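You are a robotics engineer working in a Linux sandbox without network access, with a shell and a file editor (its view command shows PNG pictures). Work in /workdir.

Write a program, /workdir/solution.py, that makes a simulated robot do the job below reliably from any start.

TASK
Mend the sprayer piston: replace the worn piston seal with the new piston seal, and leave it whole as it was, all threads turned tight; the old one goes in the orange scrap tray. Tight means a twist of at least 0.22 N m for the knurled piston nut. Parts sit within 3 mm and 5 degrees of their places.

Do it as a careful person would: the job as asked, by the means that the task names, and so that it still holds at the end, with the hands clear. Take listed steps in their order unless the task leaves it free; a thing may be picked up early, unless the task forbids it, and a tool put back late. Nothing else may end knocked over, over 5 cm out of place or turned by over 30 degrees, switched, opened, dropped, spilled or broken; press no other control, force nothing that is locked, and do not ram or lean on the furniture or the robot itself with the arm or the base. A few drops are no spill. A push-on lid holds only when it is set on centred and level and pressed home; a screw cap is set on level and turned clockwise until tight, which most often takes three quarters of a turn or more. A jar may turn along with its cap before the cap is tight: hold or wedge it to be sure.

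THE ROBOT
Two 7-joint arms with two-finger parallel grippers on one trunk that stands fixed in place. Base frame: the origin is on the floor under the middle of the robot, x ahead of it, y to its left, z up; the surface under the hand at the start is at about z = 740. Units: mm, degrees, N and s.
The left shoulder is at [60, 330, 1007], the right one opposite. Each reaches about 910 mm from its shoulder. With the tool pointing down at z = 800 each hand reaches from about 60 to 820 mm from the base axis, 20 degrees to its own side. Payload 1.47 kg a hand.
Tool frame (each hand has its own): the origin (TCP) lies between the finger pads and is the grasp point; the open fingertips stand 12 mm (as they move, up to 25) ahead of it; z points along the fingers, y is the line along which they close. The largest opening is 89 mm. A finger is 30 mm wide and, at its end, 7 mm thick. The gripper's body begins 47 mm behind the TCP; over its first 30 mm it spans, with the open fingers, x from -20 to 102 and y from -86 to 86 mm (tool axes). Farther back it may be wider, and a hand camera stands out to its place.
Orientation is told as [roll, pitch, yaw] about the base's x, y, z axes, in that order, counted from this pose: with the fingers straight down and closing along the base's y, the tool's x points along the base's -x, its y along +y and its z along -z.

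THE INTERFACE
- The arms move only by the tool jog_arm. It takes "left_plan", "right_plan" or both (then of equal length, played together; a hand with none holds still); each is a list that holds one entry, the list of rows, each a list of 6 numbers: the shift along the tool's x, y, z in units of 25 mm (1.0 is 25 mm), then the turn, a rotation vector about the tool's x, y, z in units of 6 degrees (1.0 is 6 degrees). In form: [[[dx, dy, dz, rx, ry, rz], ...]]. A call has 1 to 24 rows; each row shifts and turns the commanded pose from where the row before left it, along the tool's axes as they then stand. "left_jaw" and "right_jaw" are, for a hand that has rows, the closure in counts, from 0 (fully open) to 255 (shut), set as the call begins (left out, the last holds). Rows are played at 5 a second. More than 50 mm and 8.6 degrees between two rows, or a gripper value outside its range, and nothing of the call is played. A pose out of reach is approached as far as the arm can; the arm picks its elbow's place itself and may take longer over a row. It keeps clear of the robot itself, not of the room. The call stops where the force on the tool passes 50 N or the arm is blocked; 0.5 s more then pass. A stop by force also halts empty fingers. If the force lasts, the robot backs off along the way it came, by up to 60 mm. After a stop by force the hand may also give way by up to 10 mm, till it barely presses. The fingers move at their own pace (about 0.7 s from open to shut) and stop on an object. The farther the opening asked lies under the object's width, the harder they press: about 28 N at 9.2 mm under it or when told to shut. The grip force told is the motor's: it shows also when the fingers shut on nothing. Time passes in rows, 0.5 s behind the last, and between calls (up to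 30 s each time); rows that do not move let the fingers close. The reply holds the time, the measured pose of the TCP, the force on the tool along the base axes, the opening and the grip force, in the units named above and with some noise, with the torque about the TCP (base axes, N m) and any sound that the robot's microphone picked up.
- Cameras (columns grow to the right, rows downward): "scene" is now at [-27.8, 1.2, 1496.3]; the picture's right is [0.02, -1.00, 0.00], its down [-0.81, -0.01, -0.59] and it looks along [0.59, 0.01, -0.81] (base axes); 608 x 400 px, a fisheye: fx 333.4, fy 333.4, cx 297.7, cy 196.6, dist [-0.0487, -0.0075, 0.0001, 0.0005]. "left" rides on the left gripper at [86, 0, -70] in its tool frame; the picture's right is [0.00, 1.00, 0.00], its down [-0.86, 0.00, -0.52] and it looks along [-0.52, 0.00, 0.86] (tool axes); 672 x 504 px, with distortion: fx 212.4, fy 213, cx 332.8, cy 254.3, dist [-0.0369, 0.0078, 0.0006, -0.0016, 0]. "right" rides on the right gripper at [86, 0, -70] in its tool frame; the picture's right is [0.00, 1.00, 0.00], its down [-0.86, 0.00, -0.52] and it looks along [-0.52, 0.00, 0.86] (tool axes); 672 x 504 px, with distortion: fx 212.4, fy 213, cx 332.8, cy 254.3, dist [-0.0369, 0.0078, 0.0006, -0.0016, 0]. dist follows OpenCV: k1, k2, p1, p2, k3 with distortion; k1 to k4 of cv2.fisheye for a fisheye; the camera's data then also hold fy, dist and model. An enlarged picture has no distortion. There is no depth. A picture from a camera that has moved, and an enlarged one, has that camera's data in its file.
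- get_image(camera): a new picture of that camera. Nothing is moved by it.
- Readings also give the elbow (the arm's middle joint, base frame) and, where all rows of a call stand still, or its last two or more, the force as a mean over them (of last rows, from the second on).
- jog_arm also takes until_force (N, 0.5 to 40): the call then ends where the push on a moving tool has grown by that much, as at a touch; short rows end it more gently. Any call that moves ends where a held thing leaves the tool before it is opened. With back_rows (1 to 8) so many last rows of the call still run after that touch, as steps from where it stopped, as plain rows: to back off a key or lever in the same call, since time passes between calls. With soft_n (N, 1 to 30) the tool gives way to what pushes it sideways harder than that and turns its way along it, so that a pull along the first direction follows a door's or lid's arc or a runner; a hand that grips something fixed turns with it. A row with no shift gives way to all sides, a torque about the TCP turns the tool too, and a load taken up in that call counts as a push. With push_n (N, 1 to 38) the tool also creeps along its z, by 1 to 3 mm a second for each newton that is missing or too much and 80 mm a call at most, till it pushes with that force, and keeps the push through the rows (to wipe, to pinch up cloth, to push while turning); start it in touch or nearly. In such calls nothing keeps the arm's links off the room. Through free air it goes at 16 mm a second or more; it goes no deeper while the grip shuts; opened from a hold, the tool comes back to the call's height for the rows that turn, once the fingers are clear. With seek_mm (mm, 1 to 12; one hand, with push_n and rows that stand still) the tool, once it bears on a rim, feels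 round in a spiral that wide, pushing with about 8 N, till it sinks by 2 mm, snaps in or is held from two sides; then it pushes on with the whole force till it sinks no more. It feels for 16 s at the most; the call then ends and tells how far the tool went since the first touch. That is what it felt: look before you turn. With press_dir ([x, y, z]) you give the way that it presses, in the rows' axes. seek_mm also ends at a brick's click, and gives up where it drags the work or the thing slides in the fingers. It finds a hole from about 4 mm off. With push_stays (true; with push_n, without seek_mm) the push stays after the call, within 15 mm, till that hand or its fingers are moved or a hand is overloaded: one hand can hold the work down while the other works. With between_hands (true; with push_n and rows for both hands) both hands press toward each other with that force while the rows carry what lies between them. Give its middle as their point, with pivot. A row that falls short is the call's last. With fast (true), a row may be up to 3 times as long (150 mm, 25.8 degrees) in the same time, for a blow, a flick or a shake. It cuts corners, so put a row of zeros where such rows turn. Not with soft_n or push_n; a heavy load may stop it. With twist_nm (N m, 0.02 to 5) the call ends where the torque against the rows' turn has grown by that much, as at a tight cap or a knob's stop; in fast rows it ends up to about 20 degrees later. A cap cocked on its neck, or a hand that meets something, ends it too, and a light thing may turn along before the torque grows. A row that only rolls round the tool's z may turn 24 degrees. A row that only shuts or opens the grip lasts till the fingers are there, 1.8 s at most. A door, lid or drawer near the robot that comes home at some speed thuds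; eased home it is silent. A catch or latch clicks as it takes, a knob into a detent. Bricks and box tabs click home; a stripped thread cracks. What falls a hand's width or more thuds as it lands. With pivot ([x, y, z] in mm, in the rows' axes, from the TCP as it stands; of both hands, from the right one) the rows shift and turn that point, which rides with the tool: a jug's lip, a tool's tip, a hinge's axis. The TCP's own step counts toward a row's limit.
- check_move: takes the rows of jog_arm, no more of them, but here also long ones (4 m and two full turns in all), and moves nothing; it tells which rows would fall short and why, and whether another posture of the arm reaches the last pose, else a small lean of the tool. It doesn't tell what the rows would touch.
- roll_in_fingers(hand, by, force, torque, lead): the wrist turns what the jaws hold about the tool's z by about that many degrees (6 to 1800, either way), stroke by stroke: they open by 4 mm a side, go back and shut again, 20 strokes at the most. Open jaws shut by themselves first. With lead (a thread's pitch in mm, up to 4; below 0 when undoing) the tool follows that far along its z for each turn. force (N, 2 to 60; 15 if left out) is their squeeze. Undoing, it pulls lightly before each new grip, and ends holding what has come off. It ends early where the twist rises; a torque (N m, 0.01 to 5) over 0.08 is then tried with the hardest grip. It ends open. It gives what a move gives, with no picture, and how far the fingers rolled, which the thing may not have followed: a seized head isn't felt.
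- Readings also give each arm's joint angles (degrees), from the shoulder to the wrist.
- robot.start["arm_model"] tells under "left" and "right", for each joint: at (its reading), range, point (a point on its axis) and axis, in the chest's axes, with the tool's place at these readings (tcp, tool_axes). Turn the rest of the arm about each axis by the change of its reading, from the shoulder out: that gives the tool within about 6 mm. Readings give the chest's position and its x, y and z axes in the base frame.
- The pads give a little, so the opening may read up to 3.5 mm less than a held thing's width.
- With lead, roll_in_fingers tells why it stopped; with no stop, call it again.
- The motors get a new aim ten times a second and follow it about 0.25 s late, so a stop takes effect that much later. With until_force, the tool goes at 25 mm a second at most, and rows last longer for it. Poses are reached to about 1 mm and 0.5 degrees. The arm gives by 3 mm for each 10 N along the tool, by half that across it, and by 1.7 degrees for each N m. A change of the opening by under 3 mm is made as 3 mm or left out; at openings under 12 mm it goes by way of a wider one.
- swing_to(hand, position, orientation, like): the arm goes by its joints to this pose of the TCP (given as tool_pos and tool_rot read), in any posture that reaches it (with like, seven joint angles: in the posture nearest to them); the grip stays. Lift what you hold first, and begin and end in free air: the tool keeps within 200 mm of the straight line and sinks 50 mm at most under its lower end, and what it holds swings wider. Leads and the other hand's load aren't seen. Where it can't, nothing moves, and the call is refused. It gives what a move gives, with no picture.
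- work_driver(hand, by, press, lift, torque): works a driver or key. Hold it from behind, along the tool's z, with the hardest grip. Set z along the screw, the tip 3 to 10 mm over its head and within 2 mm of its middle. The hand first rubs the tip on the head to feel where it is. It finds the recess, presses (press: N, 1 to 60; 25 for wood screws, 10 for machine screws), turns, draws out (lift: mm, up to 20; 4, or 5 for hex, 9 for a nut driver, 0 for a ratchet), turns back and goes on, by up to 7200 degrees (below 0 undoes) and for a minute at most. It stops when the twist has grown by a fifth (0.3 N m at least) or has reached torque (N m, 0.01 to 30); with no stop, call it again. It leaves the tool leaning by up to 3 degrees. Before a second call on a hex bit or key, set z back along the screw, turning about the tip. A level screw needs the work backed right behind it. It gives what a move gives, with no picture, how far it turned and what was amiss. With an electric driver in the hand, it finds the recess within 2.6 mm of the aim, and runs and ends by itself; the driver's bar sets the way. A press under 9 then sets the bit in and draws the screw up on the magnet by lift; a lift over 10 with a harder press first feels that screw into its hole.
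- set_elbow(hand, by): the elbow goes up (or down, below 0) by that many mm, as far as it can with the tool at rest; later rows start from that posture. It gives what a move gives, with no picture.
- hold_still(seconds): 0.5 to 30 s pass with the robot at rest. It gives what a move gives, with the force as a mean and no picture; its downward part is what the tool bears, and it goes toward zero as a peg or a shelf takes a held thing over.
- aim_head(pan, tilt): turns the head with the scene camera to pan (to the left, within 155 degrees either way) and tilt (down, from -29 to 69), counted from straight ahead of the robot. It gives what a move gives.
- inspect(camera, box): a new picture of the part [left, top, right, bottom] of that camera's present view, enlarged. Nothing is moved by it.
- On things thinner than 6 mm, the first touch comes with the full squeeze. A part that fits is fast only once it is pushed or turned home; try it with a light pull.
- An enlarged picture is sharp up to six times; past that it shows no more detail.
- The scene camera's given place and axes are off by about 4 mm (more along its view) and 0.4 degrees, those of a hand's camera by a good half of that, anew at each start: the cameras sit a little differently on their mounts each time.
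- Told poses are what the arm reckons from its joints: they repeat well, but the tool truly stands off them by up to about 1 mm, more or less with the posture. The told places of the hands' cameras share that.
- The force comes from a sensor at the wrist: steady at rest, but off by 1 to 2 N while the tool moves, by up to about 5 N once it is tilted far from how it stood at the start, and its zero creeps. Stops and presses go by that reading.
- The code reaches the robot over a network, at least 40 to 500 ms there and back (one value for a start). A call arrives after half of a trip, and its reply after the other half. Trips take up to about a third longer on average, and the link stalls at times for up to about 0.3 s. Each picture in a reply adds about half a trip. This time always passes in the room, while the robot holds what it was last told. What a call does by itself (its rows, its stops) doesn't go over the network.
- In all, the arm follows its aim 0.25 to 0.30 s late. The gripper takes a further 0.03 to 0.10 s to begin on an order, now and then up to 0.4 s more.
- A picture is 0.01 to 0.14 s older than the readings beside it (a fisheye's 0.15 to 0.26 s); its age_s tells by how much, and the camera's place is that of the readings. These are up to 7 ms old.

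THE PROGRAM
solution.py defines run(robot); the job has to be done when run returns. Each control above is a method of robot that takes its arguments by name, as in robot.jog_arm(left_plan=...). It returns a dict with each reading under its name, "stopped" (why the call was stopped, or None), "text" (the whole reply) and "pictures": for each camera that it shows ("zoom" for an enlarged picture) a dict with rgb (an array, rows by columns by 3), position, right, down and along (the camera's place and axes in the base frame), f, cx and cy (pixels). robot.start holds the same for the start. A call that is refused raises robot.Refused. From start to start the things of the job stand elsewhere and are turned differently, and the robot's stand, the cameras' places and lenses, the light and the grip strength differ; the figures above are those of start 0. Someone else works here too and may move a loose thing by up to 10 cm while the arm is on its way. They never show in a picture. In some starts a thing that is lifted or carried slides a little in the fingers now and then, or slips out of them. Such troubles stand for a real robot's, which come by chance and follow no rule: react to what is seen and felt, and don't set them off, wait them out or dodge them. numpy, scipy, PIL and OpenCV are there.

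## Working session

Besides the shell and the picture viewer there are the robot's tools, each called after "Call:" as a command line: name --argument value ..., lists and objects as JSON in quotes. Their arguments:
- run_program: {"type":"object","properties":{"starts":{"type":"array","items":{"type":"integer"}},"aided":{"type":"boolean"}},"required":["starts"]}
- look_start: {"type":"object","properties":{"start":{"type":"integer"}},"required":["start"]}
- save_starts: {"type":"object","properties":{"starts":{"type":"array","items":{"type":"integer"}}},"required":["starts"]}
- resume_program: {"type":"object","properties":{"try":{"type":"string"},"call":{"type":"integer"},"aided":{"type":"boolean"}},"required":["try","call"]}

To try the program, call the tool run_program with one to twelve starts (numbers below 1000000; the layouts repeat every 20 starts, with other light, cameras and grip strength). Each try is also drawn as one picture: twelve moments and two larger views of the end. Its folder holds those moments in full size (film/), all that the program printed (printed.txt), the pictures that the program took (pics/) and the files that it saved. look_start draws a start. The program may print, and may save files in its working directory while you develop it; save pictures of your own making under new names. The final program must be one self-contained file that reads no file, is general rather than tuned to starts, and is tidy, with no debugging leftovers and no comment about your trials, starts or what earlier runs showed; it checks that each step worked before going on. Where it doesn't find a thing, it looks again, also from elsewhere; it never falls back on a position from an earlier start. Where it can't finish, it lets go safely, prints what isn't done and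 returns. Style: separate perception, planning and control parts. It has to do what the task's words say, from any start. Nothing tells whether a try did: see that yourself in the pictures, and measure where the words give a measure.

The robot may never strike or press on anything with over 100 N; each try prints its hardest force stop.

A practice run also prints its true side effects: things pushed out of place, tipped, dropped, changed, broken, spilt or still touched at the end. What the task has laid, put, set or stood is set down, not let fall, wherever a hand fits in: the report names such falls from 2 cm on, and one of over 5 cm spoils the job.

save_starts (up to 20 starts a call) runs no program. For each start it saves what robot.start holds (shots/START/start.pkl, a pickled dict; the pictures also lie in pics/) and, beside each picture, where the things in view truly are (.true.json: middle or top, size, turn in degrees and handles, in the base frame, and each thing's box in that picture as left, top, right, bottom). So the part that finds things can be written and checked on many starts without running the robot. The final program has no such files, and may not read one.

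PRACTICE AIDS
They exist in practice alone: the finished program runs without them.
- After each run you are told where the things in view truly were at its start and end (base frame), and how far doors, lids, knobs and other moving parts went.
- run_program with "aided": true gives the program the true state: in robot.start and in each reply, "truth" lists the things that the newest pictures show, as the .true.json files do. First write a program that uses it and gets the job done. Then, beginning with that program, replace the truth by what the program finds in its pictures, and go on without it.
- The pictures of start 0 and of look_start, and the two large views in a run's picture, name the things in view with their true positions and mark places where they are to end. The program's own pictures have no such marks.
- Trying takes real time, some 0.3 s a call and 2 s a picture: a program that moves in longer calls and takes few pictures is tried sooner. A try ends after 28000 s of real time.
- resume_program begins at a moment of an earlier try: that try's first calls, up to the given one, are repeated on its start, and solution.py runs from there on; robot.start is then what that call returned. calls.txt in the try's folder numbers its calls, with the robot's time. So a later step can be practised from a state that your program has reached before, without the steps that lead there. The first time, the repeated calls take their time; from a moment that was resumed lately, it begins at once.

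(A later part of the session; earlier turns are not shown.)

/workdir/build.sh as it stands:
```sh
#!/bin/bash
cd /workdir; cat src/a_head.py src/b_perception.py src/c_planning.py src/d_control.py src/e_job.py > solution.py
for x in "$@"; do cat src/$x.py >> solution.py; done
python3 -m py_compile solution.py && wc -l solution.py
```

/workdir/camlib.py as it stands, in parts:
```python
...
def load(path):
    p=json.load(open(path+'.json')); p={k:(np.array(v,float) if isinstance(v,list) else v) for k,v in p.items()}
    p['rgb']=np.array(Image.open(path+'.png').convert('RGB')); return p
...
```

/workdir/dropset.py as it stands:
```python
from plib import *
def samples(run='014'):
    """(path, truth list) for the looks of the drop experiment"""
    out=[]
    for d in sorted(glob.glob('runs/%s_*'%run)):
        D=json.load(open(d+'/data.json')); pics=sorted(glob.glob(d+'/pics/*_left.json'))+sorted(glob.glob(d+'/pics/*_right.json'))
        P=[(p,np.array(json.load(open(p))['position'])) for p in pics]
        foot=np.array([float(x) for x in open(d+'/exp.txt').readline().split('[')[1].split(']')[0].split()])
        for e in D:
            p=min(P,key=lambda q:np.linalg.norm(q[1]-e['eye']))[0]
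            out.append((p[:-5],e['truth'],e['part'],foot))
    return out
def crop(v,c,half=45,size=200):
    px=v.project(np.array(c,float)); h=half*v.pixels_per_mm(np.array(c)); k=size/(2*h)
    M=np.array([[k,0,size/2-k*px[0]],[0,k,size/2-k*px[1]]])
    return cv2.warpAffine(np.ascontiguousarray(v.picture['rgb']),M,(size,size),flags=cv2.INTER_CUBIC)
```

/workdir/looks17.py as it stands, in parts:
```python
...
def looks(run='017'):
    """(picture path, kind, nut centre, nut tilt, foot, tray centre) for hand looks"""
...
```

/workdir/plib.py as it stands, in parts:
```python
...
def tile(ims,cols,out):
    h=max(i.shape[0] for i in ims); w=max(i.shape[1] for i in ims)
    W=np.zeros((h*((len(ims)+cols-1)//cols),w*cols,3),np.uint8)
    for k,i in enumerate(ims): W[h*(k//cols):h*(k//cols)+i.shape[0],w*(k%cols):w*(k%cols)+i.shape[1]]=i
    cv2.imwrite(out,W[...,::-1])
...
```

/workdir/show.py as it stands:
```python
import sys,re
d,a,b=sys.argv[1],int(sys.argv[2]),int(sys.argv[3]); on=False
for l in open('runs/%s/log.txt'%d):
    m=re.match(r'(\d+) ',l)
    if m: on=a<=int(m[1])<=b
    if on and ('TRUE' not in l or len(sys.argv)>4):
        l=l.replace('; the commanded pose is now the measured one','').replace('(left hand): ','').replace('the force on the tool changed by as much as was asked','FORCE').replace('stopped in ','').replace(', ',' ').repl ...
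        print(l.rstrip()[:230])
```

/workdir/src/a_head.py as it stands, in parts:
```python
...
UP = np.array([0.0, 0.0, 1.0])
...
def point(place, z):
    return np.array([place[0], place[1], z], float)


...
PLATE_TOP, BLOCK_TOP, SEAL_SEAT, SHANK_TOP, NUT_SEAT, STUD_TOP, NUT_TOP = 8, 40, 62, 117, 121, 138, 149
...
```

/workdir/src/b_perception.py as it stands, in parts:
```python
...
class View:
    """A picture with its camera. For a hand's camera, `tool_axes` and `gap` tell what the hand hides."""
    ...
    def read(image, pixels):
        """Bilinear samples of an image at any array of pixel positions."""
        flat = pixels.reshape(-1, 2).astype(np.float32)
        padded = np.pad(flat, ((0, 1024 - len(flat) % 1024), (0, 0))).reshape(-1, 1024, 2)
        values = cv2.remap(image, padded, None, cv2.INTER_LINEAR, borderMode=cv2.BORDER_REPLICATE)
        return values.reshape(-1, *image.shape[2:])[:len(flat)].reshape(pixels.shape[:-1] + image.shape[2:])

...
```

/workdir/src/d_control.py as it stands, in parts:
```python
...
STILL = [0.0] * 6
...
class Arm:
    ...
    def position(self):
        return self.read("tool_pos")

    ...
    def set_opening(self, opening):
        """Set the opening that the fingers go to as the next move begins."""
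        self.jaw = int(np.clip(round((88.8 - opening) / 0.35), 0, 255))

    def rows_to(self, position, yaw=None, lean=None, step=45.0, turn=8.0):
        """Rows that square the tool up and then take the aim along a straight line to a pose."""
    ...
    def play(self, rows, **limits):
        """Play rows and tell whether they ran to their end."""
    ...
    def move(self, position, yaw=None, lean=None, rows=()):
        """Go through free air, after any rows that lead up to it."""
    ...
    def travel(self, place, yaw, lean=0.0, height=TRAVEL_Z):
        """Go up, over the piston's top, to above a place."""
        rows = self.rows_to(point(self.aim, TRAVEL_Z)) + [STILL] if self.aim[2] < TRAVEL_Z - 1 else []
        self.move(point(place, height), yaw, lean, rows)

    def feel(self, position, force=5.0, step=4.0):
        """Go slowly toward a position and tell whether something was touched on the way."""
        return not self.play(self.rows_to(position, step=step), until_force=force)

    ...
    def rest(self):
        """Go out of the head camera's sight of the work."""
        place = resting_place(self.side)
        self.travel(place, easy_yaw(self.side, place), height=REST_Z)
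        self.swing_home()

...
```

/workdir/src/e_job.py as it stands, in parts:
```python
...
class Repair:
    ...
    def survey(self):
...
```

Call:
run_program --starts '[168,170,173,176,177,179]' --aided true

```text
start 168: the program ran to its end; ended at 1625 s after 741 calls; force stops 0; side effects: none; picture: runs/019_start168/film.png
truly, at the start (base frame, mm): new piston seal middle [430.0, -37.0, 747.0], turned 149.0 degrees; blue packing ring middle [540.0, 70.0, 821.0], turned -90.0 degrees; leather packing ring middle [540.0, 70.0, 832.0], turned -90.0 degrees; blue packing ring middle [540.0, 70.0, 843.0], turned -90.0 degrees; brass gland middle [540.0, 70.0, 855.0], turned -90.0 degrees; knurled piston nut middle [540.0, 70.0, 875.0], turned -90.0 degrees; worn piston seal middle [540.0, 70.0, 809.0], turned -90.0 degrees; scrap top [511.0, -160.0, 744.0], turned 89.0 degrees; orange scrap tray middle [511.0, -160.0, 752.0], turned 89.0 degrees
truly, at the end (base frame, mm): new piston seal middle [540.0, 70.0, 809.0], turned 158.0 degrees; blue packing ring middle [540.0, 70.0, 821.0], turned 172.0 degrees; leather packing ring middle [540.0, 70.0, 832.0], turned -50.0 degrees; blue packing ring middle [540.0, 70.0, 843.0], turned 45.0 degrees; brass gland middle [540.0, 70.0, 855.0], turned -140.0 degrees; knurled piston nut middle [402.0, 73.0, 758.0], turned 38.0 degrees; worn piston seal middle [507.0, -158.0, 751.0], turned 103.0 degrees; scrap top [512.0, -160.0, 744.0], turned 89.0 degrees; arm cover middle [430.0, 456.0, 757.0], turned -90.0 degrees; white sample box right front ear middle [370.0, -491.0, 741.0], turned to -0.0 degrees (shut 90.0, open 0.0); hinge damper middle [427.0, 514.0, 762.0], turned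 -90.0 degrees; white sample box inner wall middle [475.0, -440.0, 741.0], turned to 0.0 degrees (shut 90.0, open 0.0); flange cover middle [477.0, 485.0, 755.0], turned -90.0 degrees; white sample box wall top middle [475.0, -466.0, 741.0], turned to -0.0 degrees (shut 90.0, open 0.0); white sample box front wall middle [475.0, -493.0, 741.0], turned to -0.0 degrees (shut 90.0, open 0.0); fittings board middle [505.0, 485.0, 752.0], turned -90.0 degrees
truly, parts that move: white sample box right front ear turns from 90 (shut) to 0 (open) degrees: -0 at the start, -0 to -0 on the way, -0 at the end; white sample box inner wall turns from 90 (shut) to 0 (open) degrees: 0 at the start, 0 to 0 on the way, 0 at the end; white sample box wall top turns from 90 (shut) to 0 (open) degrees: -0 at the start, -0 to -0 on the way, -0 at the end; white sample box front wall turns from 90 (shut) to 0 (open) degrees: -0 at the start, -0 to -0 on the way, -0 at the end; white sample box left front ear turns from 90 (shut) to 0 (open) degrees: -0 at the start, -0 to -0 on the way, -0 at the end
Stopped: no bare place was found for the knurled piston nut. Not done: start the nut on its thread; turn the nut tight; check the finished piston; check that the worn seal is still in the tray.

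start 170: the program ran to its end; ended at 1459 s after 667 calls; force stops 0; side effects: none; picture: runs/019_start170/film.png
truly, at the start (base frame, mm): new piston seal middle [423.0, -63.0, 747.0], turned 109.0 degrees; blue packing ring middle [540.0, 70.0, 821.0], turned -90.0 degrees; leather packing ring middle [540.0, 70.0, 832.0], turned -90.0 degrees; blue packing ring middle [540.0, 70.0, 843.0], turned -90.0 degrees; brass gland middle [540.0, 70.0, 855.0], turned -90.0 degrees; knurled piston nut middle [540.0, 70.0, 875.0], turned -90.0 degrees; worn piston seal middle [540.0, 70.0, 809.0], turned -90.0 degrees; scrap top [533.0, -117.0, 744.0], turned 88.0 degrees; orange scrap tray middle [533.0, -117.0, 752.0], turned 88.0 degrees
truly, at the end (base frame, mm): new piston seal middle [540.0, 70.0, 809.0], turned -33.0 degrees; blue packing ring middle [540.0, 70.0, 821.0], turned 138.0 degrees; leather packing ring middle [540.0, 70.0, 832.0], turned -77.0 degrees; blue packing ring middle [540.0, 70.0, 843.0], turned 178.0 degrees; brass gland middle [540.0, 70.0, 855.0], turned 0.0 degrees; knurled piston nut middle [540.0, 70.0, 875.0], turned 89.0 degrees; worn piston seal middle [531.0, -120.0, 751.0], turned -102.0 degrees; scrap top [533.0, -117.0, 744.0], turned 88.0 degrees; arm cover middle [430.0, 456.0, 757.0], turned -90.0 degrees; white sample box right front ear middle [370.0, -491.0, 741.0], turned to -0.0 degrees (shut 90.0, open 0.0); hinge damper middle [427.0, 514.0, 762.0], turned -90.0 degrees; white sample box inner wall middle [475.0, -439.0, 741.0], turned to 0.0 degrees (shut 90.0, open 0.0); flange cover middle [479.0, 485.0, 755.0], turned -91.0 degrees; white sample box wall top middle [475.0, -466.0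, 741.0], turned to -0.0 degrees (shut 90.0, open 0.0); white sample box front wall middle [475.0, -493.0, 741.0], turned to -0.0 degrees (shut 90.0, open 0.0); fittings board middle [505.0, 485.0, 752.0], turned -90.0 degrees
truly, parts that move: white sample box right front ear turns from 90 (shut) to 0 (open) degrees: -0 at the start, -0 to -0 on the way, -0 at the end; white sample box inner wall turns from 90 (shut) to 0 (open) degrees: 0 at the start, 0 to 0 on the way, 0 at the end; white sample box wall top turns from 90 (shut) to 0 (open) degrees: -0 at the start, -0 to -0 on the way, -0 at the end; white sample box front wall turns from 90 (shut) to 0 (open) degrees: -0 at the start, -0 to -0 on the way, -0 at the end; white sample box left front ear turns from 90 (shut) to 0 (open) degrees: -0 at the start, -0 to -0 on the way, -0 at the end
The nut has borne a twist of 0.46 N m.
The piston is whole on its new seal, the nut is tight and the worn seal is in the scrap tray.

start 173: the program ran to its end; ended at 1123 s after 498 calls; force stops 0; side effects: none; picture: runs/019_start173/film.png
truly, at the start (base frame, mm): new piston seal middle [412.0, 68.0, 747.0], turned -108.0 degrees; blue packing ring middle [540.0, 120.0, 821.0], turned -90.0 degrees; leather packing ring middle [540.0, 120.0, 832.0], turned -90.0 degrees; blue packing ring middle [540.0, 120.0, 843.0], turned -90.0 degrees; brass gland middle [540.0, 120.0, 855.0], turned -90.0 degrees; knurled piston nut middle [540.0, 120.0, 875.0], turned -90.0 degrees; worn piston seal middle [540.0, 120.0, 809.0], turned -90.0 degrees; scrap top [603.0, -62.0, 744.0], turned -119.0 degrees; arm cover middle [430.0, 506.0, 757.0], turned -90.0 degrees
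truly, at the end (base frame, mm): new piston seal middle [540.0, 120.0, 809.0], turned -94.0 degrees; blue packing ring middle [540.0, 120.0, 821.0], turned 98.0 degrees; leather packing ring middle [540.0, 120.0, 832.0], turned -100.0 degrees; blue packing ring middle [540.0, 120.0, 843.0], turned -107.0 degrees; brass gland middle [540.0, 120.0, 855.0], turned -119.0 degrees; knurled piston nut middle [540.0, 120.0, 875.0], turned 138.0 degrees; worn piston seal middle [603.0, -63.0, 751.0], turned -32.0 degrees; scrap top [604.0, -62.0, 744.0], turned -119.0 degrees; white sample box right front ear middle [370.0, -441.0, 741.0], turned to -0.0 degrees (shut 90.0, open 0.0); white sample box inner wall middle [475.0, -390.0, 741.0], turned to 0.0 degrees (shut 90.0, open 0.0); arm cover middle [430.0, 506.0, 757.0], turned -90.0 degrees; white sample box wall top middle [475.0, -416.0, 741.0], turned to -0.0 degrees (shut 90.0, open 0.0); white sample box front wall middle [475.0, -443.0, 741.0], turned to -0.0 degrees (shut 90.0, open 0.0); white sample box right side middle [370.0, -548.0, 741.0], turned to 0.0 degrees (shut 90.0, open 0.0); hinge damper middle [427.0, 564.0, 762.0], turned -90.0 degrees; flange cover middle [477.0, 535.0, 755.0], turned -90.0 degrees
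truly, parts that move: white sample box right front ear turns from 90 (shut) to 0 (open) degrees: -0 at the start, -0 to -0 on the way, -0 at the end; white sample box inner wall turns from 90 (shut) to 0 (open) degrees: 0 at the start, 0 to 0 on the way, 0 at the end; white sample box wall top turns from 90 (shut) to 0 (open) degrees: -0 at the start, -0 to -0 on the way, -0 at the end; white sample box front wall turns from 90 (shut) to 0 (open) degrees: -0 at the start, -0 to -0 on the way, -0 at the end; white sample box right side turns from 90 (shut) to 0 (open) degrees: 0 at the start, 0 to 0 on the way, 0 at the end; white sample box left front ear turns from 90 (shut) to 0 (open) degrees: -0 at the start, -0 to -0 on the way, -0 at the end
The nut has borne a twist of 0.43 N m.
The piston is whole on its new seal, the nut is tight and the worn seal is in the scrap tray.

start 176: the program ran to its end; ended at 1421 s after 606 calls; force stops 0; side effects: none; picture: runs/019_start176/film.png
truly, at the start (base frame, mm): new piston seal middle [444.0, -100.0, 747.0], turned -146.0 degrees; blue packing ring middle [540.0, -30.0, 821.0], turned -90.0 degrees; leather packing ring middle [540.0, -30.0, 832.0], turned -90.0 degrees; blue packing ring middle [540.0, -30.0, 843.0], turned -90.0 degrees; brass gland middle [540.0, -30.0, 855.0], turned -90.0 degrees; knurled piston nut middle [540.0, -30.0, 875.0], turned -90.0 degrees; worn piston seal middle [540.0, -30.0, 809.0], turned -90.0 degrees; scrap top [581.0, -203.0, 744.0], turned 88.0 degrees
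truly, at the end (base frame, mm): new piston seal middle [540.0, -30.0, 809.0], turned -73.0 degrees; blue packing ring middle [540.0, -30.0, 821.0], turned -84.0 degrees; leather packing ring middle [540.0, -30.0, 832.0], turned -139.0 degrees; blue packing ring middle [540.0, -30.0, 843.0], turned -81.0 degrees; brass gland middle [540.0, -30.0, 855.0], turned -53.0 degrees; knurled piston nut middle [540.0, -30.0, 875.0], turned 30.0 degrees; worn piston seal middle [582.0, -203.0, 751.0], turned -85.0 degrees; scrap top [581.0, -203.0, 744.0], turned 88.0 degrees; door buffer middle [380.0, 385.0, 752.0], turned -90.0 degrees; arm cover middle [430.0, 356.0, 757.0], turned -90.0 degrees; hinge damper middle [427.0, 414.0, 762.0], turned -90.0 degrees; flange cover middle [477.0, 385.0, 755.0], turned -90.0 degrees; fittings board middle [505.0, 385.0, 752.0], turned -90.0 degrees; yellow taped hinge middle [586.0, 385.0, 766.0], turned -90.0 degrees; white sample box inner wall middle [475.0, -540.0, 741.0], turned to 0.0 degrees (shut 90.0, open 0.0); white sample box right front ear middle [370.0, -591.0, 741.0], turned to -0.0 degrees (shut 90.0, open 0.0)
truly, parts that move: white sample box inner wall turns from 90 (shut) to 0 (open) degrees: 0 at the start, 0 to 0 on the way, 0 at the end; white sample box right front ear turns from 90 (shut) to 0 (open) degrees: -0 at the start, -0 to -0 on the way, -0 at the end; white sample box wall top turns from 90 (shut) to 0 (open) degrees: -0 at the start, -0 to -0 on the way, -0 at the end; white sample box front wall turns from 90 (shut) to 0 (open) degrees: -0 at the start, -0 to -0 on the way, -0 at the end
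The nut has borne a twist of 0.43 N m.
The piston is whole on its new seal, the nut is tight and the worn seal is in the scrap tray.

start 177: the program ran to its end; ended at 970 s after 456 calls; force stops 0; side effects: none; picture: runs/019_start177/film.png
truly, at the start (base frame, mm): new piston seal middle [550.0, 38.0, 747.0], turned -113.0 degrees; blue packing ring middle [640.0, 120.0, 821.0], turned -90.0 degrees; leather packing ring middle [640.0, 120.0, 832.0], turned -90.0 degrees; blue packing ring middle [640.0, 120.0, 843.0], turned -90.0 degrees; brass gland middle [640.0, 120.0, 855.0], turned -90.0 degrees; knurled piston nut middle [640.0, 120.0, 875.0], turned -90.0 degrees; worn piston seal middle [640.0, 120.0, 809.0], turned -90.0 degrees; scrap top [612.0, -95.0, 744.0], turned -71.0 degrees
truly, at the end (base frame, mm): new piston seal middle [640.0, 120.0, 809.0], turned -112.0 degrees; blue packing ring middle [640.0, 120.0, 821.0], turned 123.0 degrees; leather packing ring middle [640.0, 120.0, 832.0], turned -42.0 degrees; blue packing ring middle [585.0, 100.0, 750.0], turned 146.0 degrees; brass gland middle [610.0, 254.0, 746.0], turned -83.0 degrees; knurled piston nut middle [507.0, 147.0, 754.0], turned -179.0 degrees; worn piston seal middle [604.0, -95.0, 751.0], turned -92.0 degrees; scrap top [612.0, -95.0, 744.0], turned -71.0 degrees; white sample box right front ear middle [470.0, -441.0, 741.0], turned to -0.0 degrees (shut 90.0, open 0.0); door buffer middle [480.0, 535.0, 752.0], turned -90.0 degrees; arm cover middle [530.0, 506.0, 757.0], turned -90.0 degrees; white sample box right side middle [470.0, -548.0, 741.0], turned to 0.0 degrees (shut 90.0, open 0.0); white sample box inner wall middle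 [575.0, -390.0, 741.0], turned to 0.0 degrees (shut 90.0, open 0.0)
truly, parts that move: white sample box right front ear turns from 90 (shut) to 0 (open) degrees: -0 at the start, -0 to -0 on the way, -0 at the end; white sample box right side turns from 90 (shut) to 0 (open) degrees: 0 at the start, 0 to 0 on the way, 0 at the end; white sample box inner wall turns from 90 (shut) to 0 (open) degrees: 0 at the start, 0 to 0 on the way, 0 at the end
Stopped: the blue packing ring could not be picked up. Not done: put the blue packing ring on; put the brass gland on; start the nut on its thread; turn the nut tight; check the finished piston; check that the worn seal is still in the tray.

start 179: the program ran to its end; ended at 1059 s after 508 calls; force stops 0; side effects: none; picture: runs/019_start179/film.png
truly, at the start (base frame, mm): new piston seal middle [392.0, -150.0, 747.0], turned -59.0 degrees; blue packing ring middle [490.0, 70.0, 821.0], turned -90.0 degrees; leather packing ring middle [490.0, 70.0, 832.0], turned -90.0 degrees; blue packing ring middle [490.0, 70.0, 843.0], turned -90.0 degrees; brass gland middle [490.0, 70.0, 855.0], turned -90.0 degrees; knurled piston nut middle [490.0, 70.0, 875.0], turned -90.0 degrees; worn piston seal middle [490.0, 70.0, 809.0], turned -90.0 degrees; scrap top [516.0, -115.0, 744.0], turned -141.0 degrees; leaflet middle [745.0, 94.0, 873.0], turned -99.0 degrees; arm cover middle [380.0, 456.0, 757.0], turned -90.0 degrees; orange scrap tray middle [516.0, -115.0, 752.0], turned -141.0 degrees; yellow taped hinge middle [536.0, 485.0, 766.0], turned -90.0 degrees; flange cover middle [427.0, 485.0, 755.0], turned -90.0 degrees; fittings board middle [455.0, 485.0, 752.0], turned -90.0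 degrees
truly, at the end (base frame, mm): new piston seal middle [490.0, 70.0, 809.0], turned -79.0 degrees; blue packing ring middle [490.0, 70.0, 821.0], turned 112.0 degrees; leather packing ring middle [490.0, 70.0, 832.0], turned -105.0 degrees; blue packing ring middle [490.0, 70.0, 843.0], turned -75.0 degrees; brass gland middle [490.0, 70.0, 855.0], turned -135.0 degrees; knurled piston nut middle [490.0, 70.0, 875.0], turned 176.0 degrees; worn piston seal middle [520.0, -117.0, 751.0], turned 164.0 degrees; scrap top [516.0, -115.0, 744.0], turned -141.0 degrees; arm cover middle [380.0, 456.0, 757.0], turned -90.0 degrees; hinge damper middle [377.0, 514.0, 762.0], turned -90.0 degrees; white sample box inner wall middle [425.0, -440.0, 741.0], turned to 0.0 degrees (shut 90.0, open 0.0); white sample box right front ear middle [320.0, -491.0, 741.0], turned to -0.0 degrees (shut 90.0, open 0.0); flange cover middle [427.0, 485.0, 755.0], turned -90.0 degrees; white sample box wall top middle [425.0, -466.0, 741.0], turned to -0.0 degrees (shut 90.0, open 0.0); white sample box front wall middle [425.0, -493.0, 741.0], turned to -0.0 degrees (shut 90.0, open 0.0); fittings board middle [455.0, 485.0, 752.0], turned -90.0 degrees
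truly, parts that move: white sample box inner wall turns from 90 (shut) to 0 (open) degrees: 0 at the start, 0 to 0 on the way, 0 at the end; white sample box right front ear turns from 90 (shut) to 0 (open) degrees: -0 at the start, -0 to -0 on the way, -0 at the end; white sample box wall top turns from 90 (shut) to 0 (open) degrees: -0 at the start, -0 to -0 on the way, -0 at the end; white sample box front wall turns from 90 (shut) to 0 (open) degrees: -0 at the start, -0 to -0 on the way, -0 at the end; white sample box right side turns from 90 (shut) to 0 (open) degrees: 0 at the start, 0 to 0 on the way, 0 at the end; white sample box left front ear turns from 90 (shut) to 0 (open) degrees: -0 at the start, -0 to -0 on the way, -0 at the end
The nut has borne a twist of 0.43 N m.
The piston is whole on its new seal, the nut is tight and the worn seal is in the scrap tray.
```

```bash
cd /workdir && python3 faults.py 019 | cut -c1-330
```

```text
== 019_start168 was found for the knurled piston nut. Not done: start the nut on its thread; turn the nut tight; check the finished piston; check that the worn seal is still in the tray.
L laid laid 
  65 set_aside blue plate: (147 60) rod=None L g L GRIP43 laid 
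  104 set_aside leather plate: (235 61) rod=None L g L GRIP44 laid 
  146 set_aside blue plate: (146 65) rod=None L g L GRIP32 g L- L g L GRIP43 laid 
  204 scrap worn plate: (121 68) rod=None L g L GRIP42 laid L g L GRIP43 
  258 fit new plate: (152 52) rod=None L g L GRIP43 ON g L GRIP43 
  310 fit blue rod: (0) rod=109 badhold laid g L GRIP43 ON g L GRIP42 
  357 fit leather rod: (4) rod=109 badhold laid g L GRIP43 ON g L GRIP43 
  401 fit blue plate: (98 52) rod=None L g/ L GRIP43 badhold laid g L GRIP43 ON g L GRIP43 
  458 fit brass plate: (178 52) rod=None L g/ L GRIP43 badhold laid g L GRIP43 ON g L GRIP36 
  508 fit knurled side: L95 g L95 GRIP35 laid g L93 GRIP36 laid g L91 GRIP36 laid g L94 GRIP36 laid g L92 GRIP35 laid g L88 GRIP35 laid g L GRIP35 badhold laid g L88 GRIP39 laid g L88 GRIP35 laid g L89 GRIP35 laid g L87 GRIP35 laid
== 019_start170 The nut has borne a twist of 0.46 N m. The piston is whole on its new seal, the nut is tight and the worn seal is in the scrap tray.
L rod=133 laid 
  64 set_aside brass plate: (207 52) rod=None L g/ L GRIP43 SLIP rod=None L g L GRIP43 laid 
  115 set_aside blue plate: (180 52) rod=None L g L GRIP43 laid 
  154 set_aside leather rod: (1) rod=100 laid 
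  188 set_aside blue plate: (234 66) rod=None L g L GRIP43 laid laid L g L GRIP43 
  247 fit new plate: (87 64) rod=None L g L GRIP43 badhold laid g L GRIP43 ON g L GRIP43 
  319 fit blue plate: (129 64) rod=None L g L touch4 GRIP43 badhold laid g L GRIP43 ON g L GRIP43 ON g L GRIP43 ON g L GRIP43 
  422 fit brass rod: SLIP L g L GRIP43 SLIP L g L GRIP43 ON g L GRIP36 
  462 fit knurled side: L g L- L- L g L- L touch11 g L- L touch18 g L- L- L g L- L- L- L g L- L- L89 g L90 g L88 GRIP36 laid g L96 GRIP35 laid g L87 GRIP35 laid g L88 GRIP36 SLIP L g L GRIP36 ON L
== 019_start173 The nut has borne a twist of 0.43 N m. The piston is whole on its new seal, the nut is tight and the worn seal is in the scrap tray.
L laid laid 
  57 set_aside blue rod: (3) rod=100 laid laid 
  100 set_aside blue rod: (1) rod=76 laid 
  140 scrap worn rod: (1) SLIP rod=100 laid L g L GRIP43 ON g L GRIP32 g L- L g L GRIP43 
  200 fit blue plate: (116 71) rod=None L g L GRIP43 badhold laid g L GRIP43 ON g L GRIP43 ON g L GRIP43 
  284 fit blue plate: (91 77) rod=None L g L GRIP44 ON g L GRIP44 
  329 fit brass plate: (214 52) rod=None L g/ L GRIP43 badhold laid g L GRIP42 ON g L GRIP36 
  378 fit knurled side: L g L- L- L180 g L89 g L91 GRIP35 laid g L GRIP36 ON L
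== 019_start176 The nut has borne a twist of 0.43 N m. The piston is whole on its new seal, the nut is tight and the worn seal is in the scrap tray.
L laid 
  50 set_aside brass plate: (241 78) rod=None L g L GRIP44 laid 
  83 set_aside blue plate: (229 73) rod=None L g L GRIP44 laid 
  122 set_aside leather plate: (181 58) rod=None L g L GRIP42 laid 
  163 set_aside blue rod: (0) rod=109 laid laid g L GRIP43 laid L g L GRIP42 
  221 fit new plate: (115 85) rod=None L g L GRIP31 g L GRIP42 ON g L GRIP43 
  282 fit blue rod: (0) rod=100 badhold laid g L GRIP43 ON g L GRIP43 ON g L GRIP43 ON g L GRIP42 
  364 fit brass plate: (203 63) rod=None L g L touch3 GRIP44 ON g L GRIP36 
  401 fit knurled side: L169 g L- L- L131 g L- L- L94 g L87 GRIP35 laid g L83 GRIP35 laid g L88 GRIP35 laid g L85 GRIP35 laid g L89 g L86 g L89 g L85 g L89 g L91 GRIP35 laid g L GRIP36 ON L
== 019_start177 e blue packing ring on; put the brass gland on; start the nut on its thread; turn the nut tight; check the finished piston; check that the worn seal is still in the tray.
L laid 
  57 set_aside brass rod: (0) rod=109 laid SLIP L g L GRIP43 laid 
  109 set_aside leather plate: (261 58) rod=None L g L touch32 g/ L GRIP43 laid 
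  154 set_aside blue plate: (102 62) rod=None L g L GRIP43 laid laid L g L GRIP32 g L g L GRIP43 
  230 fit new plate: (93 66) SLIP L g L GRIP42 ON g L GRIP42 ON g L GRIP43 
  274 fit leather rod: (3) rod=87 SLIP rod=87 ON g L GRIP42 
  335 fit blue plate: (208 52) rod=None L g L touch32 g L touch32 g L touch32 g L touch32 g L touch32 g/ L touch32 g L touch32 g/ L touch32 g L touch32 g/ L touch33 g L touch32 g/ L touch32 g L touch32 g/ L touch32 g L touch32 g/ L touch32 g L touch32 g/ L touch32 g L touch32 g/ L touch32
== 019_start179 The nut has borne a twist of 0.43 N m. The piston is whole on its new seal, the nut is tight and the worn seal is in the scrap tray.
L laid 
  52 set_aside brass plate: (193 52) rod=None L g/ L GRIP42 laid laid laid 
  114 set_aside blue plate: (97 57) rod=None L g L GRIP43 laid 
  166 scrap worn plate: (150 52) rod=None L g/ L- L GRIP44 laid L g L GRIP42 
  219 fit new plate: (148 52) rod=None L g L GRIP44 ON g L GRIP43 
  274 fit blue rod: (3) rod=109 badhold laid g L GRIP42 ON g L GRIP43 
  318 fit leather plate: (203 54) rod=None L g L touch31 g/ L GRIP42 badhold laid g L GRIP43 ON g L GRIP43 ON g L GRIP43 ON g L GRIP36 
  413 fit knurled side: SLIP L172 g L- L- L g/ L GRIP36 ON L
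```

```bash
cd /workdir && python3 show.py 019_start170 470 545 t | grep -E "pick/feel|approach/feel|locate \(True|TRUE" | sed -e 's/.*\(knurl\[[^]]*\] t[0-9]*\).*/   \1/' | cut -c1-150 | uniq | head -50; echo; python3 show.py 019_start168 520 600 t | grep -E "pick/grip|lay_down/feel|lay_down/release|locate \(True|TRUE" | sed -e 's/.*\(knurl\[[^]]*\] t[0-9]*\).*/   \1/' | cut -c1-150 | uniq
```

```text
   knurl[384 139 759] t90
   >> locate (True 'knurled' [688.2 48.7 739.9] [0.0 0.0 1.0])
474 987.2 pick/approach/feel l [688.1 49.0 854.5] [-0.1 0.1 45.9] F [0.5 0.4 0.6] Tz -0.02 w 54.3 0.0 j 35 -118 until=5.0
   knurl[384 139 759] t90
   >> locate (True 'knurled' [432.2 447.9 739.9] [0.0 -0.0 1.0])
480 1011.7 pick/approach/feel l [432.5 447.6 854.2] [-0.2 0.2 87.4] F [0.8 0.6 0.6] Tz 0.0 w 54.3 0.0 j 32 -104 until=5.0
   knurl[384 139 759] t90
   >> locate (True 'knurled' [426.3 450.4 739.9] [0.0 -0.0 1.0])
484 1018.6 take/pick/feel l [426.3 450.2 774.8] [-0.3 0.2 87.4] F [0.3 0.4 1.0] Tz -0.02 w 54.3 0.2 j 30 -122 until=5.0 row 18 FORCE; the commanded po
486 1025.2 pick/approach/feel l [427.0 450.0 854.5] [0.2 -0.2 118.4] F [0.5 0.3 0.6] Tz 0.0 w 54.3 0.2 j 25 -74 until=5.0
   knurl[384 139 759] t90
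   >> locate (True 'knurled' [429.0 450.1 739.9] [0.0 0.0 1.0])
490 1032.1 take/pick/feel l [429.7 450.4 782.0] [0.0 -0.2 118.4] F [-0.4 0.1 2.3] Tz -0.01 w 54.3 0.1 j 24 -87 until=5.0 row 17 FORCE; the commanded p
492 1038.8 pick/approach/feel l [429.6 450.4 854.5] [0.2 0.0 153.0] F [0.8 0.9 0.6] Tz -0.02 w 54.3 0.0 j 18 -41 until=5.0
   knurl[384 139 759] t90
   >> locate (True 'knurled' [426.8 449.7 739.9] [0.0 0.0 1.0])
498 1053.6 pick/approach/feel l [426.5 450.0 854.7] [0.1 -0.1 -176.8] F [0.6 0.5 0.5] Tz 0.0 w 54.3 0.0 j 12 -11 until=5.0
   knurl[384 139 759] t90
   >> locate (True 'knurled' [628.1 67.6 739.9] [0.0 0.0 1.0])
508 1086.5 pick/approach/feel l [627.4 67.8 853.2] [0.2 -0.1 54.9] F [0.5 0.6 0.6] Tz -0.01 w 54.3 0.1 j 24 -100 until=5.0
   knurl[384 139 759] t90
   >> locate (True 'knurled' [374.0 143.2 737.3] [-0.5 0.87 0.01])
515 1118.3 pick/approach/feel l [373.0 144.0 853.5] [-0.2 0.3 -61.0] F [0.6 0.5 0.8] Tz -0.01 w 54.3 0.0 j 34 150 until=5.0
   knurl[384 139 759] t90
   >> locate (True 'knurled' [386.1 135.4 749.1] [0.51 -0.86 0.0])
519 1131.5 pick/approach/feel l [385.2 135.7 853.4] [-0.1 -0.3 119.3] F [0.3 0.7 0.8] Tz 0.0 w 54.3 0.1 j 60 -25 until=5.0
   knurl[384 139 759] t90
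   >> locate (True 'knurled' [385.5 138.0 744.8] [-0.48 0.88 0.03])
522 1139.0 take/pick/feel l [384.2 139.5 770.6] [-0.1 -0.3 119.3] F [0.3 0.5 0.7] Tz 0.0 w 54.3 0.0 j 59 -35 until=5.0
   knurl[407 97 916] t90
532 1162.8 pick/approach/feel l [407.9 96.9 854.6] [0.0 -0.3 -138.9] F [0.5 0.7 0.8] Tz -0.01 w 54.3 0.3 j 55 74 until=5.0
   knurl[412 91 758] t90
   >> locate (True 'knurled' [407.1 86.6 740.5] [-0.85 -0.52 -0.1])
535 1170.3 take/pick/feel l [407.3 86.1 766.9] [0.0 -0.3 -138.9] F [0.2 0.5 0.8] Tz 0.0 w 54.3 0.0 j 58 67 until=5.0
   knurl[403 92 920] t89

   knurl[395 119 759] t90
   >> locate (True 'knurled' [394.6 111.8 740.1] [0.25 -0.96 -0.09])
525 1131.4 take/pick/grip l [394.3 111.5 766.5] [0.0 -0.2 -72.6] F [-0.3 -0.1 0.9] Tz 0.01 w 35.6 28.2 j -11 155
   knurl[400 92 921] t90
530 1144.3 park/lay_down/feel l [406.3 97.4 778.4] [0.0 -0.1 41.2] F [-1.6 -0.1 -1.8] Tz 0.01 w 35.6 27.7 j 13 -99 until=5.0
531 1146.7 park/lay_down/feel l [406.9 97.5 766.2] [-0.1 -0.1 41.2] F [-1.5 0.4 0.1] Tz 0.02 w 35.6 27.9 j 14 -98 until=4 row 9 FORCE; the commanded p
532 1148.2 park/lay_down/release l [406.9 97.5 766.2] [0.0 -0.1 41.2] F [-1.4 0.2 -0.1] Tz 0.02 w 49.2 0.1 j 14 -98
   knurl[401 91 759] t90
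   >> locate (True 'knurled' [401.7 89.3 739.9] [-0.72 -0.69 -0.05])
539 1169.7 take/pick/grip l [400.8 89.9 766.7] [0.1 -0.2 -144.1] F [-1.5 0.0 -0.3] Tz 0.02 w 36.1 28.0 j 4 82
   knurl[406 97 922] t90
544 1181.0 park/lay_down/feel l [406.2 97.0 778.6] [0.1 0.2 41.2] F [-1.3 -0.2 -1.9] Tz 0.02 w 36.1 28.2 j 12 -99 until=5.0
545 1183.4 park/lay_down/feel l [407.1 97.1 766.4] [0.1 0.2 41.2] F [-1.3 0.1 -0.2] Tz 0.02 w 35.6 28.0 j 12 -98 until=4 row 8 FORCE; the commanded po
546 1184.9 park/lay_down/release l [407.1 97.1 766.4] [0.1 0.2 41.2] F [-1.4 0.2 0.2] Tz 0.01 w 49.2 0.1 j 12 -98
   knurl[405 98 759] t90
   >> locate (True 'knurled' [399.0 92.9 743.7] [-0.74 -0.68 -0.02])
553 1205.3 take/pick/grip l [398.4 92.9 769.3] [0.1 0.0 -129.0] F [-1.0 -0.4 -0.1] Tz 0.01 w 36.8 28.1 j -2 98
   knurl[401 93 918] t90
558 1216.8 park/lay_down/feel l [406.7 97.0 777.8] [-0.2 0.1 40.6] F [-1.5 -0.3 -1.4] Tz 0.01 w 36.8 27.9 j 14 -100 until=5.0
559 1218.8 park/lay_down/feel l [407.0 97.3 769.4] [-0.2 0.1 40.6] F [-1.4 0.0 0.2] Tz 0.02 w 36.8 28.2 j 14 -99 until=4 row 7 FORCE; the commanded po
560 1220.3 park/lay_down/release l [407.0 97.3 769.4] [-0.2 0.1 40.6] F [-1.2 0.1 0.2] Tz 0.01 w 48.8 0.1 j 14 -99
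   knurl[405 90 759] t90
   >> locate (True 'knurled' [405.6 91.2 744.0] [-0.77 -0.64 -0.07])
567 1241.7 take/pick/grip l [405.0 91.1 771.9] [-0.2 0.1 -148.6] F [-1.2 -0.8 0.3] Tz 0.0 w 36.8 27.7 j 5 76
   knurl[407 97 917] t90
572 1252.7 park/lay_down/feel l [407.1 97.6 779.9] [0.2 -0.2 41.4] F [-1.5 0.1 -1.9] Tz 0.01 w 36.3 28.1 j 16 -100 until=5.0
573 1254.6 park/lay_down/feel l [407.3 97.4 772.0] [0.2 -0.2 41.5] F [-1.3 0.5 -0.3] Tz 0.01 w 36.3 27.7 j 16 -99 until=4 row 6 FORCE; the commanded p
574 1256.1 park/lay_down/release l [407.4 97.3 772.0] [0.2 -0.2 41.4] F [-0.7 -0.1 -0.1] Tz 0.01 w 48.8 0.0 j 16 -99
   knurl[412 92 758] t90
   >> locate (True 'knurled' [406.5 86.8 743.3] [-0.75 -0.67 -0.03])
581 1277.5 take/pick/grip l [406.1 87.2 769.8] [0.2 -0.1 -129.2] F [-0.1 0.6 0.6] Tz 0.02 w 35.6 28.1 j 6 96
   knurl[402 93 918] t90
586 1289.0 park/lay_down/feel l [406.8 97.5 778.8] [0.0 -0.1 40.6] F [-1.3 0.2 -1.5] Tz 0.02 w 35.6 28.2 j 17 -101 until=5.0
587 1291.0 park/lay_down/feel l [407.1 96.8 769.8] [-0.1 -0.1 40.6] F [-1.3 0.1 0.1] Tz 0.01 w 35.6 27.8 j 18 -100 until=4 row 7 FORCE; the commanded 
588 1292.5 park/lay_down/release l [407.1 96.8 769.8] [-0.1 -0.1 40.6] F [-1.1 -0.1 0.1] Tz 0.01 w 49.2 0.0 j 18 -100
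   knurl[402 92 758] t90
   >> locate (True 'knurled' [401.6 90.2 741.1] [-0.73 -0.68 0.03])
595 1313.1 take/pick/grip l [400.8 91.0 769.0] [0.1 -0.1 -148.9] F [-0.3 0.1 0.2] Tz 0.01 w 35.6 27.7 j 8 75
   knurl[407 97 919] t90
600 1324.2 park/lay_down/feel l [407.1 97.2 779.4] [0.2 0.1 41.4] F [-0.9 0.2 -1.6] Tz 0.01 w 35.6 28.1 j 19 -101 until=5.0
```

```bash
cd /workdir && python3 show.py 019_start177 350 385 t | grep -E "plan_grasp|pick/feel|approach/feel|locate \(True|TRUE" | cut -c1-190 | awk '!/TRUE/ || !s++'; cat > t14.py <<'EOF'
from looks17 import *
from dropset import crop
S=[s for s in looks('019') if '177' in s['path'] and s['cam']!='scene']
ims=[]
for s in S[-12:-8]:
    v=View(camlib.load(s['path'])); ims.append(cv2.resize(v.picture['rgb'],(400,400)))
for s in [s for s in S if s['call']=='get_image'][-30:][::8]:
    v=View(camlib.load(s['path'])); ims.append(crop(v,point(s['foot'],760),110,400))
tile(ims,4,'v/a.png')
EOF
python3 t14.py
```

```text
      TRUE new p[640 120 809] t0 blue [640 120 821] t0 leath[640 120 832] t0 blue [585 100 750] t167 brass[610 254 746] t0 knurl[507 147 754] t0 worn [604 -95 751] t0 orang[612 -95 752] t0
   >> locate (True 'blue pa' [583.9 99.6 740.7] [0.0 -0.0 1.0])
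   >> plan_grasp [21.0 0.0]
355 735.7 pick/approach/feel l [583.0 99.5 855.2] [0.0 -0.2 21.9] F [0.0 0.3 0.0] Tz 0.0 w 61.9 0.1 j 33 -138 until=5.0
   >> locate (True 'blue pa' [585.1 99.9 740.7] [-0.0 0.0 1.0])
358 740.9 take/pick/feel l [585.1 99.2 795.7] [0.0 -0.3 21.9] F [-0.3 0.2 0.9] Tz 0.01 w 61.9 0.2 j 32 -139 until=5.0 row 14 FORCE; the commanded pose now l
   >> plan_grasp [21.0 0.0]
360 746.5 pick/approach/feel l [585.4 101.0 855.3] [0.1 0.3 20.8] F [0.2 0.0 0.2] Tz -0.01 w 61.9 0.1 j 32 -139 until=5.0
   >> locate (True 'blue pa' [584.8 99.8 740.7] [-0.0 0.0 1.0])
363 751.7 take/pick/feel l [584.4 100.7 796.4] [0.1 0.2 20.9] F [0.1 -0.2 0.3] Tz -0.01 w 61.9 0.1 j 31 -140 until=5.0 row 14 FORCE; the commanded pose now l
   >> plan_grasp [21.0 0.0]
365 757.5 pick/approach/feel l [585.2 99.3 854.8] [0.0 0.2 21.4] F [0.3 0.4 0.2] Tz -0.01 w 61.9 0.0 j 31 -138 until=5.0
   >> locate (True 'blue pa' [584.8 100.1 740.7] [0.0 0.0 1.0])
368 763.0 take/pick/feel l [585.4 99.5 796.2] [-0.1 0.0 21.4] F [0.0 0.2 1.3] Tz 0.0 w 61.9 0.1 j 30 -138 until=5.0 row 14 FORCE; the commanded pose now l
   >> plan_grasp [21.0 0.0]
370 768.6 pick/approach/feel l [584.3 100.7 854.9] [0.0 0.2 21.4] F [0.4 0.0 -0.2] Tz -0.01 w 61.9 0.1 j 30 -138 until=5.0
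   >> locate (True 'blue pa' [585.0 100.2 740.7] [-0.0 -0.0 1.0])
373 773.8 take/pick/feel l [584.4 100.3 796.1] [-0.1 0.0 21.4] F [0.3 -0.2 0.2] Tz -0.02 w 61.9 0.1 j 29 -138 until=5.0 row 14 FORCE; the commanded pose now l
   >> plan_grasp [21.0 0.0]
375 779.4 pick/approach/feel l [585.1 100.6 854.7] [0.0 0.2 21.4] F [0.0 0.2 0.1] Tz -0.01 w 61.9 0.0 j 30 -138 until=5.0
   >> locate (True 'blue pa' [584.3 101.4 740.7] [-0.0 0.0 1.0])
378 784.7 take/pick/feel l [585.1 101.5 796.0] [-0.1 0.0 21.4] F [-0.5 0.0 0.3] Tz -0.01 w 61.9 0.1 j 29 -138 until=5.0 row 14 FORCE; the commanded pose now l
   >> plan_grasp [56.0 -15.0]
380 791.4 pick/approach/feel l [580.7 97.4 855.6] [0.1 -15.1 56.3] F [0.0 -0.4 0.0] Tz 0.01 w 61.9 0.1 j 41 -88 until=5.0
   >> locate (True 'blue pa' [584.3 100.2 740.7] [0.0 -0.0 1.0])
383 796.7 take/pick/feel l [581.1 95.4 795.9] [-0.4 -15.2 56.3] F [-1.0 -1.0 1.8] Tz -0.01 w 61.9 0.1 j 40 -85 until=5.0 row 15 FORCE; the commanded pose now l
   >> plan_grasp [21.0 0.0]
385 803.3 pick/approach/feel l [584.7 100.3 854.1] [0.1 0.4 21.5] F [0.3 0.2 0.1] Tz -0.01 w 61.9 0.0 j 28 -137 until=5.0
```

View /workdir/v/a.png

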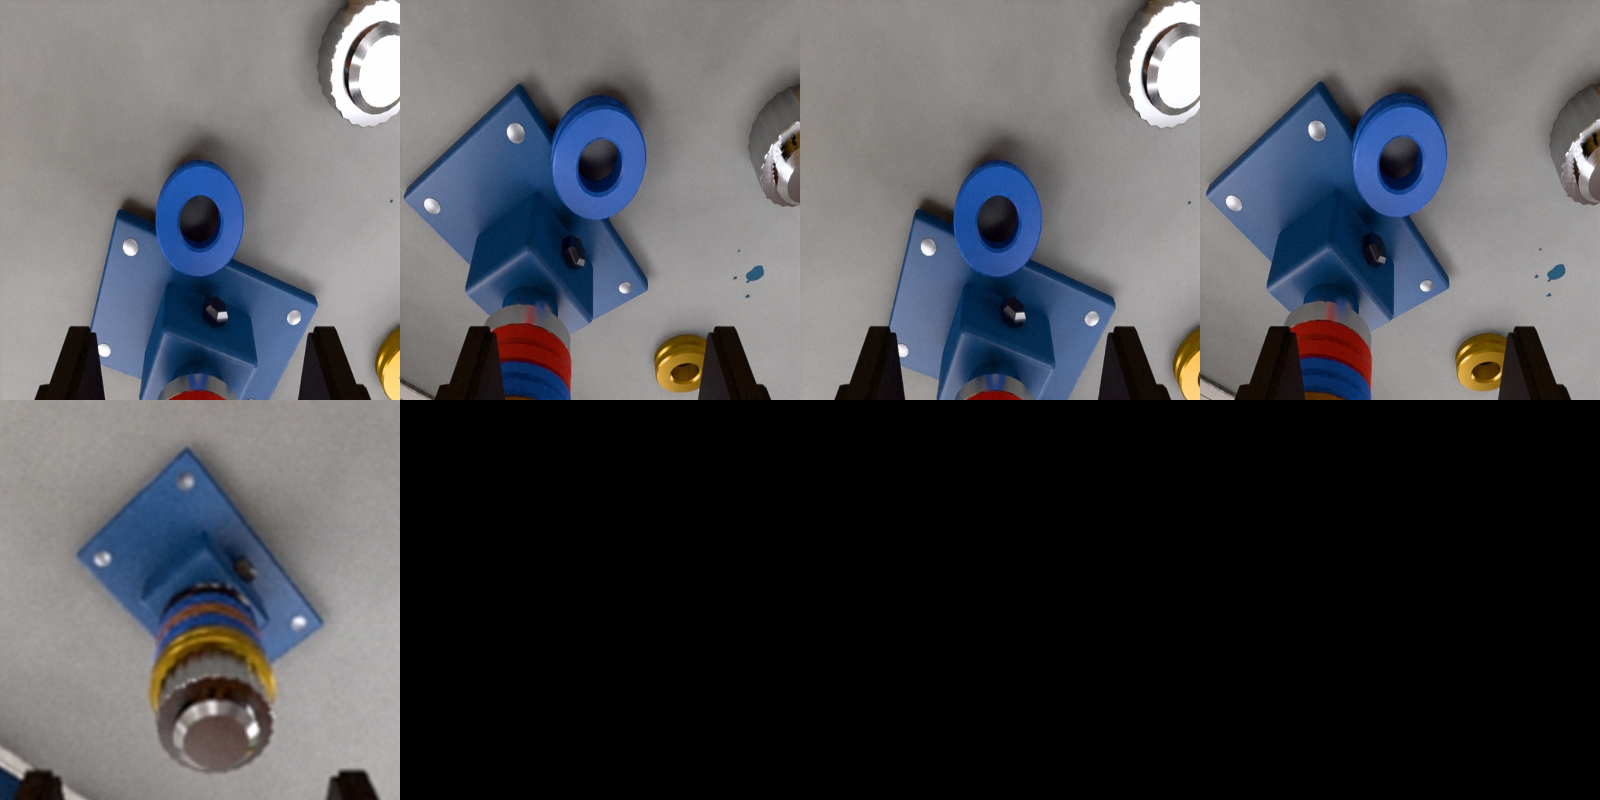

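```bash
cd /workdir && cat src/z_exp.py | head -20; cat > src/z_exp.py <<'EOF'

# ---- experiment: where does the hand touch the piston ----
def run(robot):
    R=Repair(robot); R.survey(); arm=R.fitter; out=open('exp.txt','w',buffering=1)
    arm.set_opening(62)
    for off,lean,ds in((0,0,(46,52,58,64,72)),(35,0,(58,66,74)),(0,-15,(46,52,58)),(35,-15,(58,64,72)),(-35,-15,(58,64,72)),(0,-25,(46,52))):
        for d in ds:
            a=200; u=np.array([np.cos(np.radians(a)),np.sin(np.radians(a)),0]); yaw=a-180+off
            arm.travel(R.foot+d*u,yaw,lean); arm.move(R.foot+d*u+(190)*UP)
            f0,t0=arm.read('force'),arm.read('torque')
            hit=arm.feel(R.foot+d*u+37*UP,force=8,step=5)
            z=arm.position[2]; ax=arm.axes
            if hit:
                arm.play(arm.rows_to(arm.aim-3*UP)+[STILL]*3)
            F,T=arm.read('force')-f0,arm.read('torque')-t0
            print(off,lean,d,'hit' if hit else 'free','%.1f'%z,'F',(F@ax).round(1),'T',(T@ax).round(2),'lever',(np.cross(F,T)/(F@F+1e-6)*1000@ax).round(0) if hit else '','nut top in tool',((R.foot+NUT_TOP*UP-arm.position)@ax).round(0),file=out)
    arm.rest()
EOF
./build.sh z_exp
```

```text
def _run(robot):
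    rp=Repair(robot); arm=rp.arms['left']
    for a in rp.arms.values(): a.unwind()
    P=open('exp.txt','w',buffering=1)
    J=lambda:'%s el%d'%(arm.read('joint angles').round().astype(int),arm.read('elbow')[2])
    for place in ((400,100),(480,-20),(520,200)):
        for turn in (-40,60,85,110,135,160,270):
            arm.swing_home(); yaw=easy_yaw('left',place)+turn; out=[]
            try:
                arm.travel(place,yaw); out.append(J())
                arm.move(point(place,TRAVEL_Z),lean=45); arm.move(point(place,TABLE_Z+50)); out.append(J())
                arm.travel(place,yaw); out.append(J())
            except Unfinished as e:
                out.append('FAIL '+J()); arm.play(arm.rows_to(arm.aim+80*UP))
            print(place,turn,*out,sep=' | ',file=P)
1346 solution.py
```

Call:
run_program --starts '[177]' --aided true

```text
start 177: the program ran to its end; ended at 244 s after 99 calls; force stops 0; side effects: none; picture: runs/020_start177/film.png
truly, at the start (base frame, mm): new piston seal middle [550.0, 38.0, 747.0], turned -113.0 degrees; blue packing ring middle [640.0, 120.0, 821.0], turned -90.0 degrees; leather packing ring middle [640.0, 120.0, 832.0], turned -90.0 degrees; blue packing ring middle [640.0, 120.0, 843.0], turned -90.0 degrees; brass gland middle [640.0, 120.0, 855.0], turned -90.0 degrees; knurled piston nut middle [640.0, 120.0, 875.0], turned -90.0 degrees; worn piston seal middle [640.0, 120.0, 809.0], turned -90.0 degrees; scrap top [612.0, -95.0, 744.0], turned -71.0 degrees
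truly, at the end (base frame, mm): new piston seal middle [506.0, 117.0, 747.0], turned -120.0 degrees; blue packing ring middle [640.0, 120.0, 821.0], turned -90.0 degrees; leather packing ring middle [640.0, 120.0, 832.0], turned -90.0 degrees; blue packing ring middle [640.0, 120.0, 843.0], turned -90.0 degrees; brass gland middle [640.0, 120.0, 855.0], turned -90.0 degrees; knurled piston nut middle [640.0, 120.0, 875.0], turned -90.0 degrees; worn piston seal middle [640.0, 120.0, 809.0], turned -90.0 degrees; scrap top [612.0, -95.0, 744.0], turned -71.0 degrees; white sample box right front ear middle [470.0, -441.0, 741.0], turned to -0.0 degrees (shut 90.0, open 0.0); arm cover middle [530.0, 506.0, 757.0], turned -90.0 degrees; white sample box right side middle [470.0, -548.0, 741.0], turned to 0.0 degrees (shut 90.0, open 0.0); white sample box inner wall middle [575.0, -390.0, 741.0], turned to 0.0 degrees (shut 90.0, open 0.0)
truly, parts that move: white sample box right front ear turns from 90 (shut) to 0 (open) degrees: -0 at the start, -0 to -0 on the way, -0 at the end; white sample box right side turns from 90 (shut) to 0 (open) degrees: 0 at the start, 0 to 0 on the way, 0 at the end; white sample box inner wall turns from 90 (shut) to 0 (open) degrees: 0 at the start, 0 to 0 on the way, 0 at the end
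```

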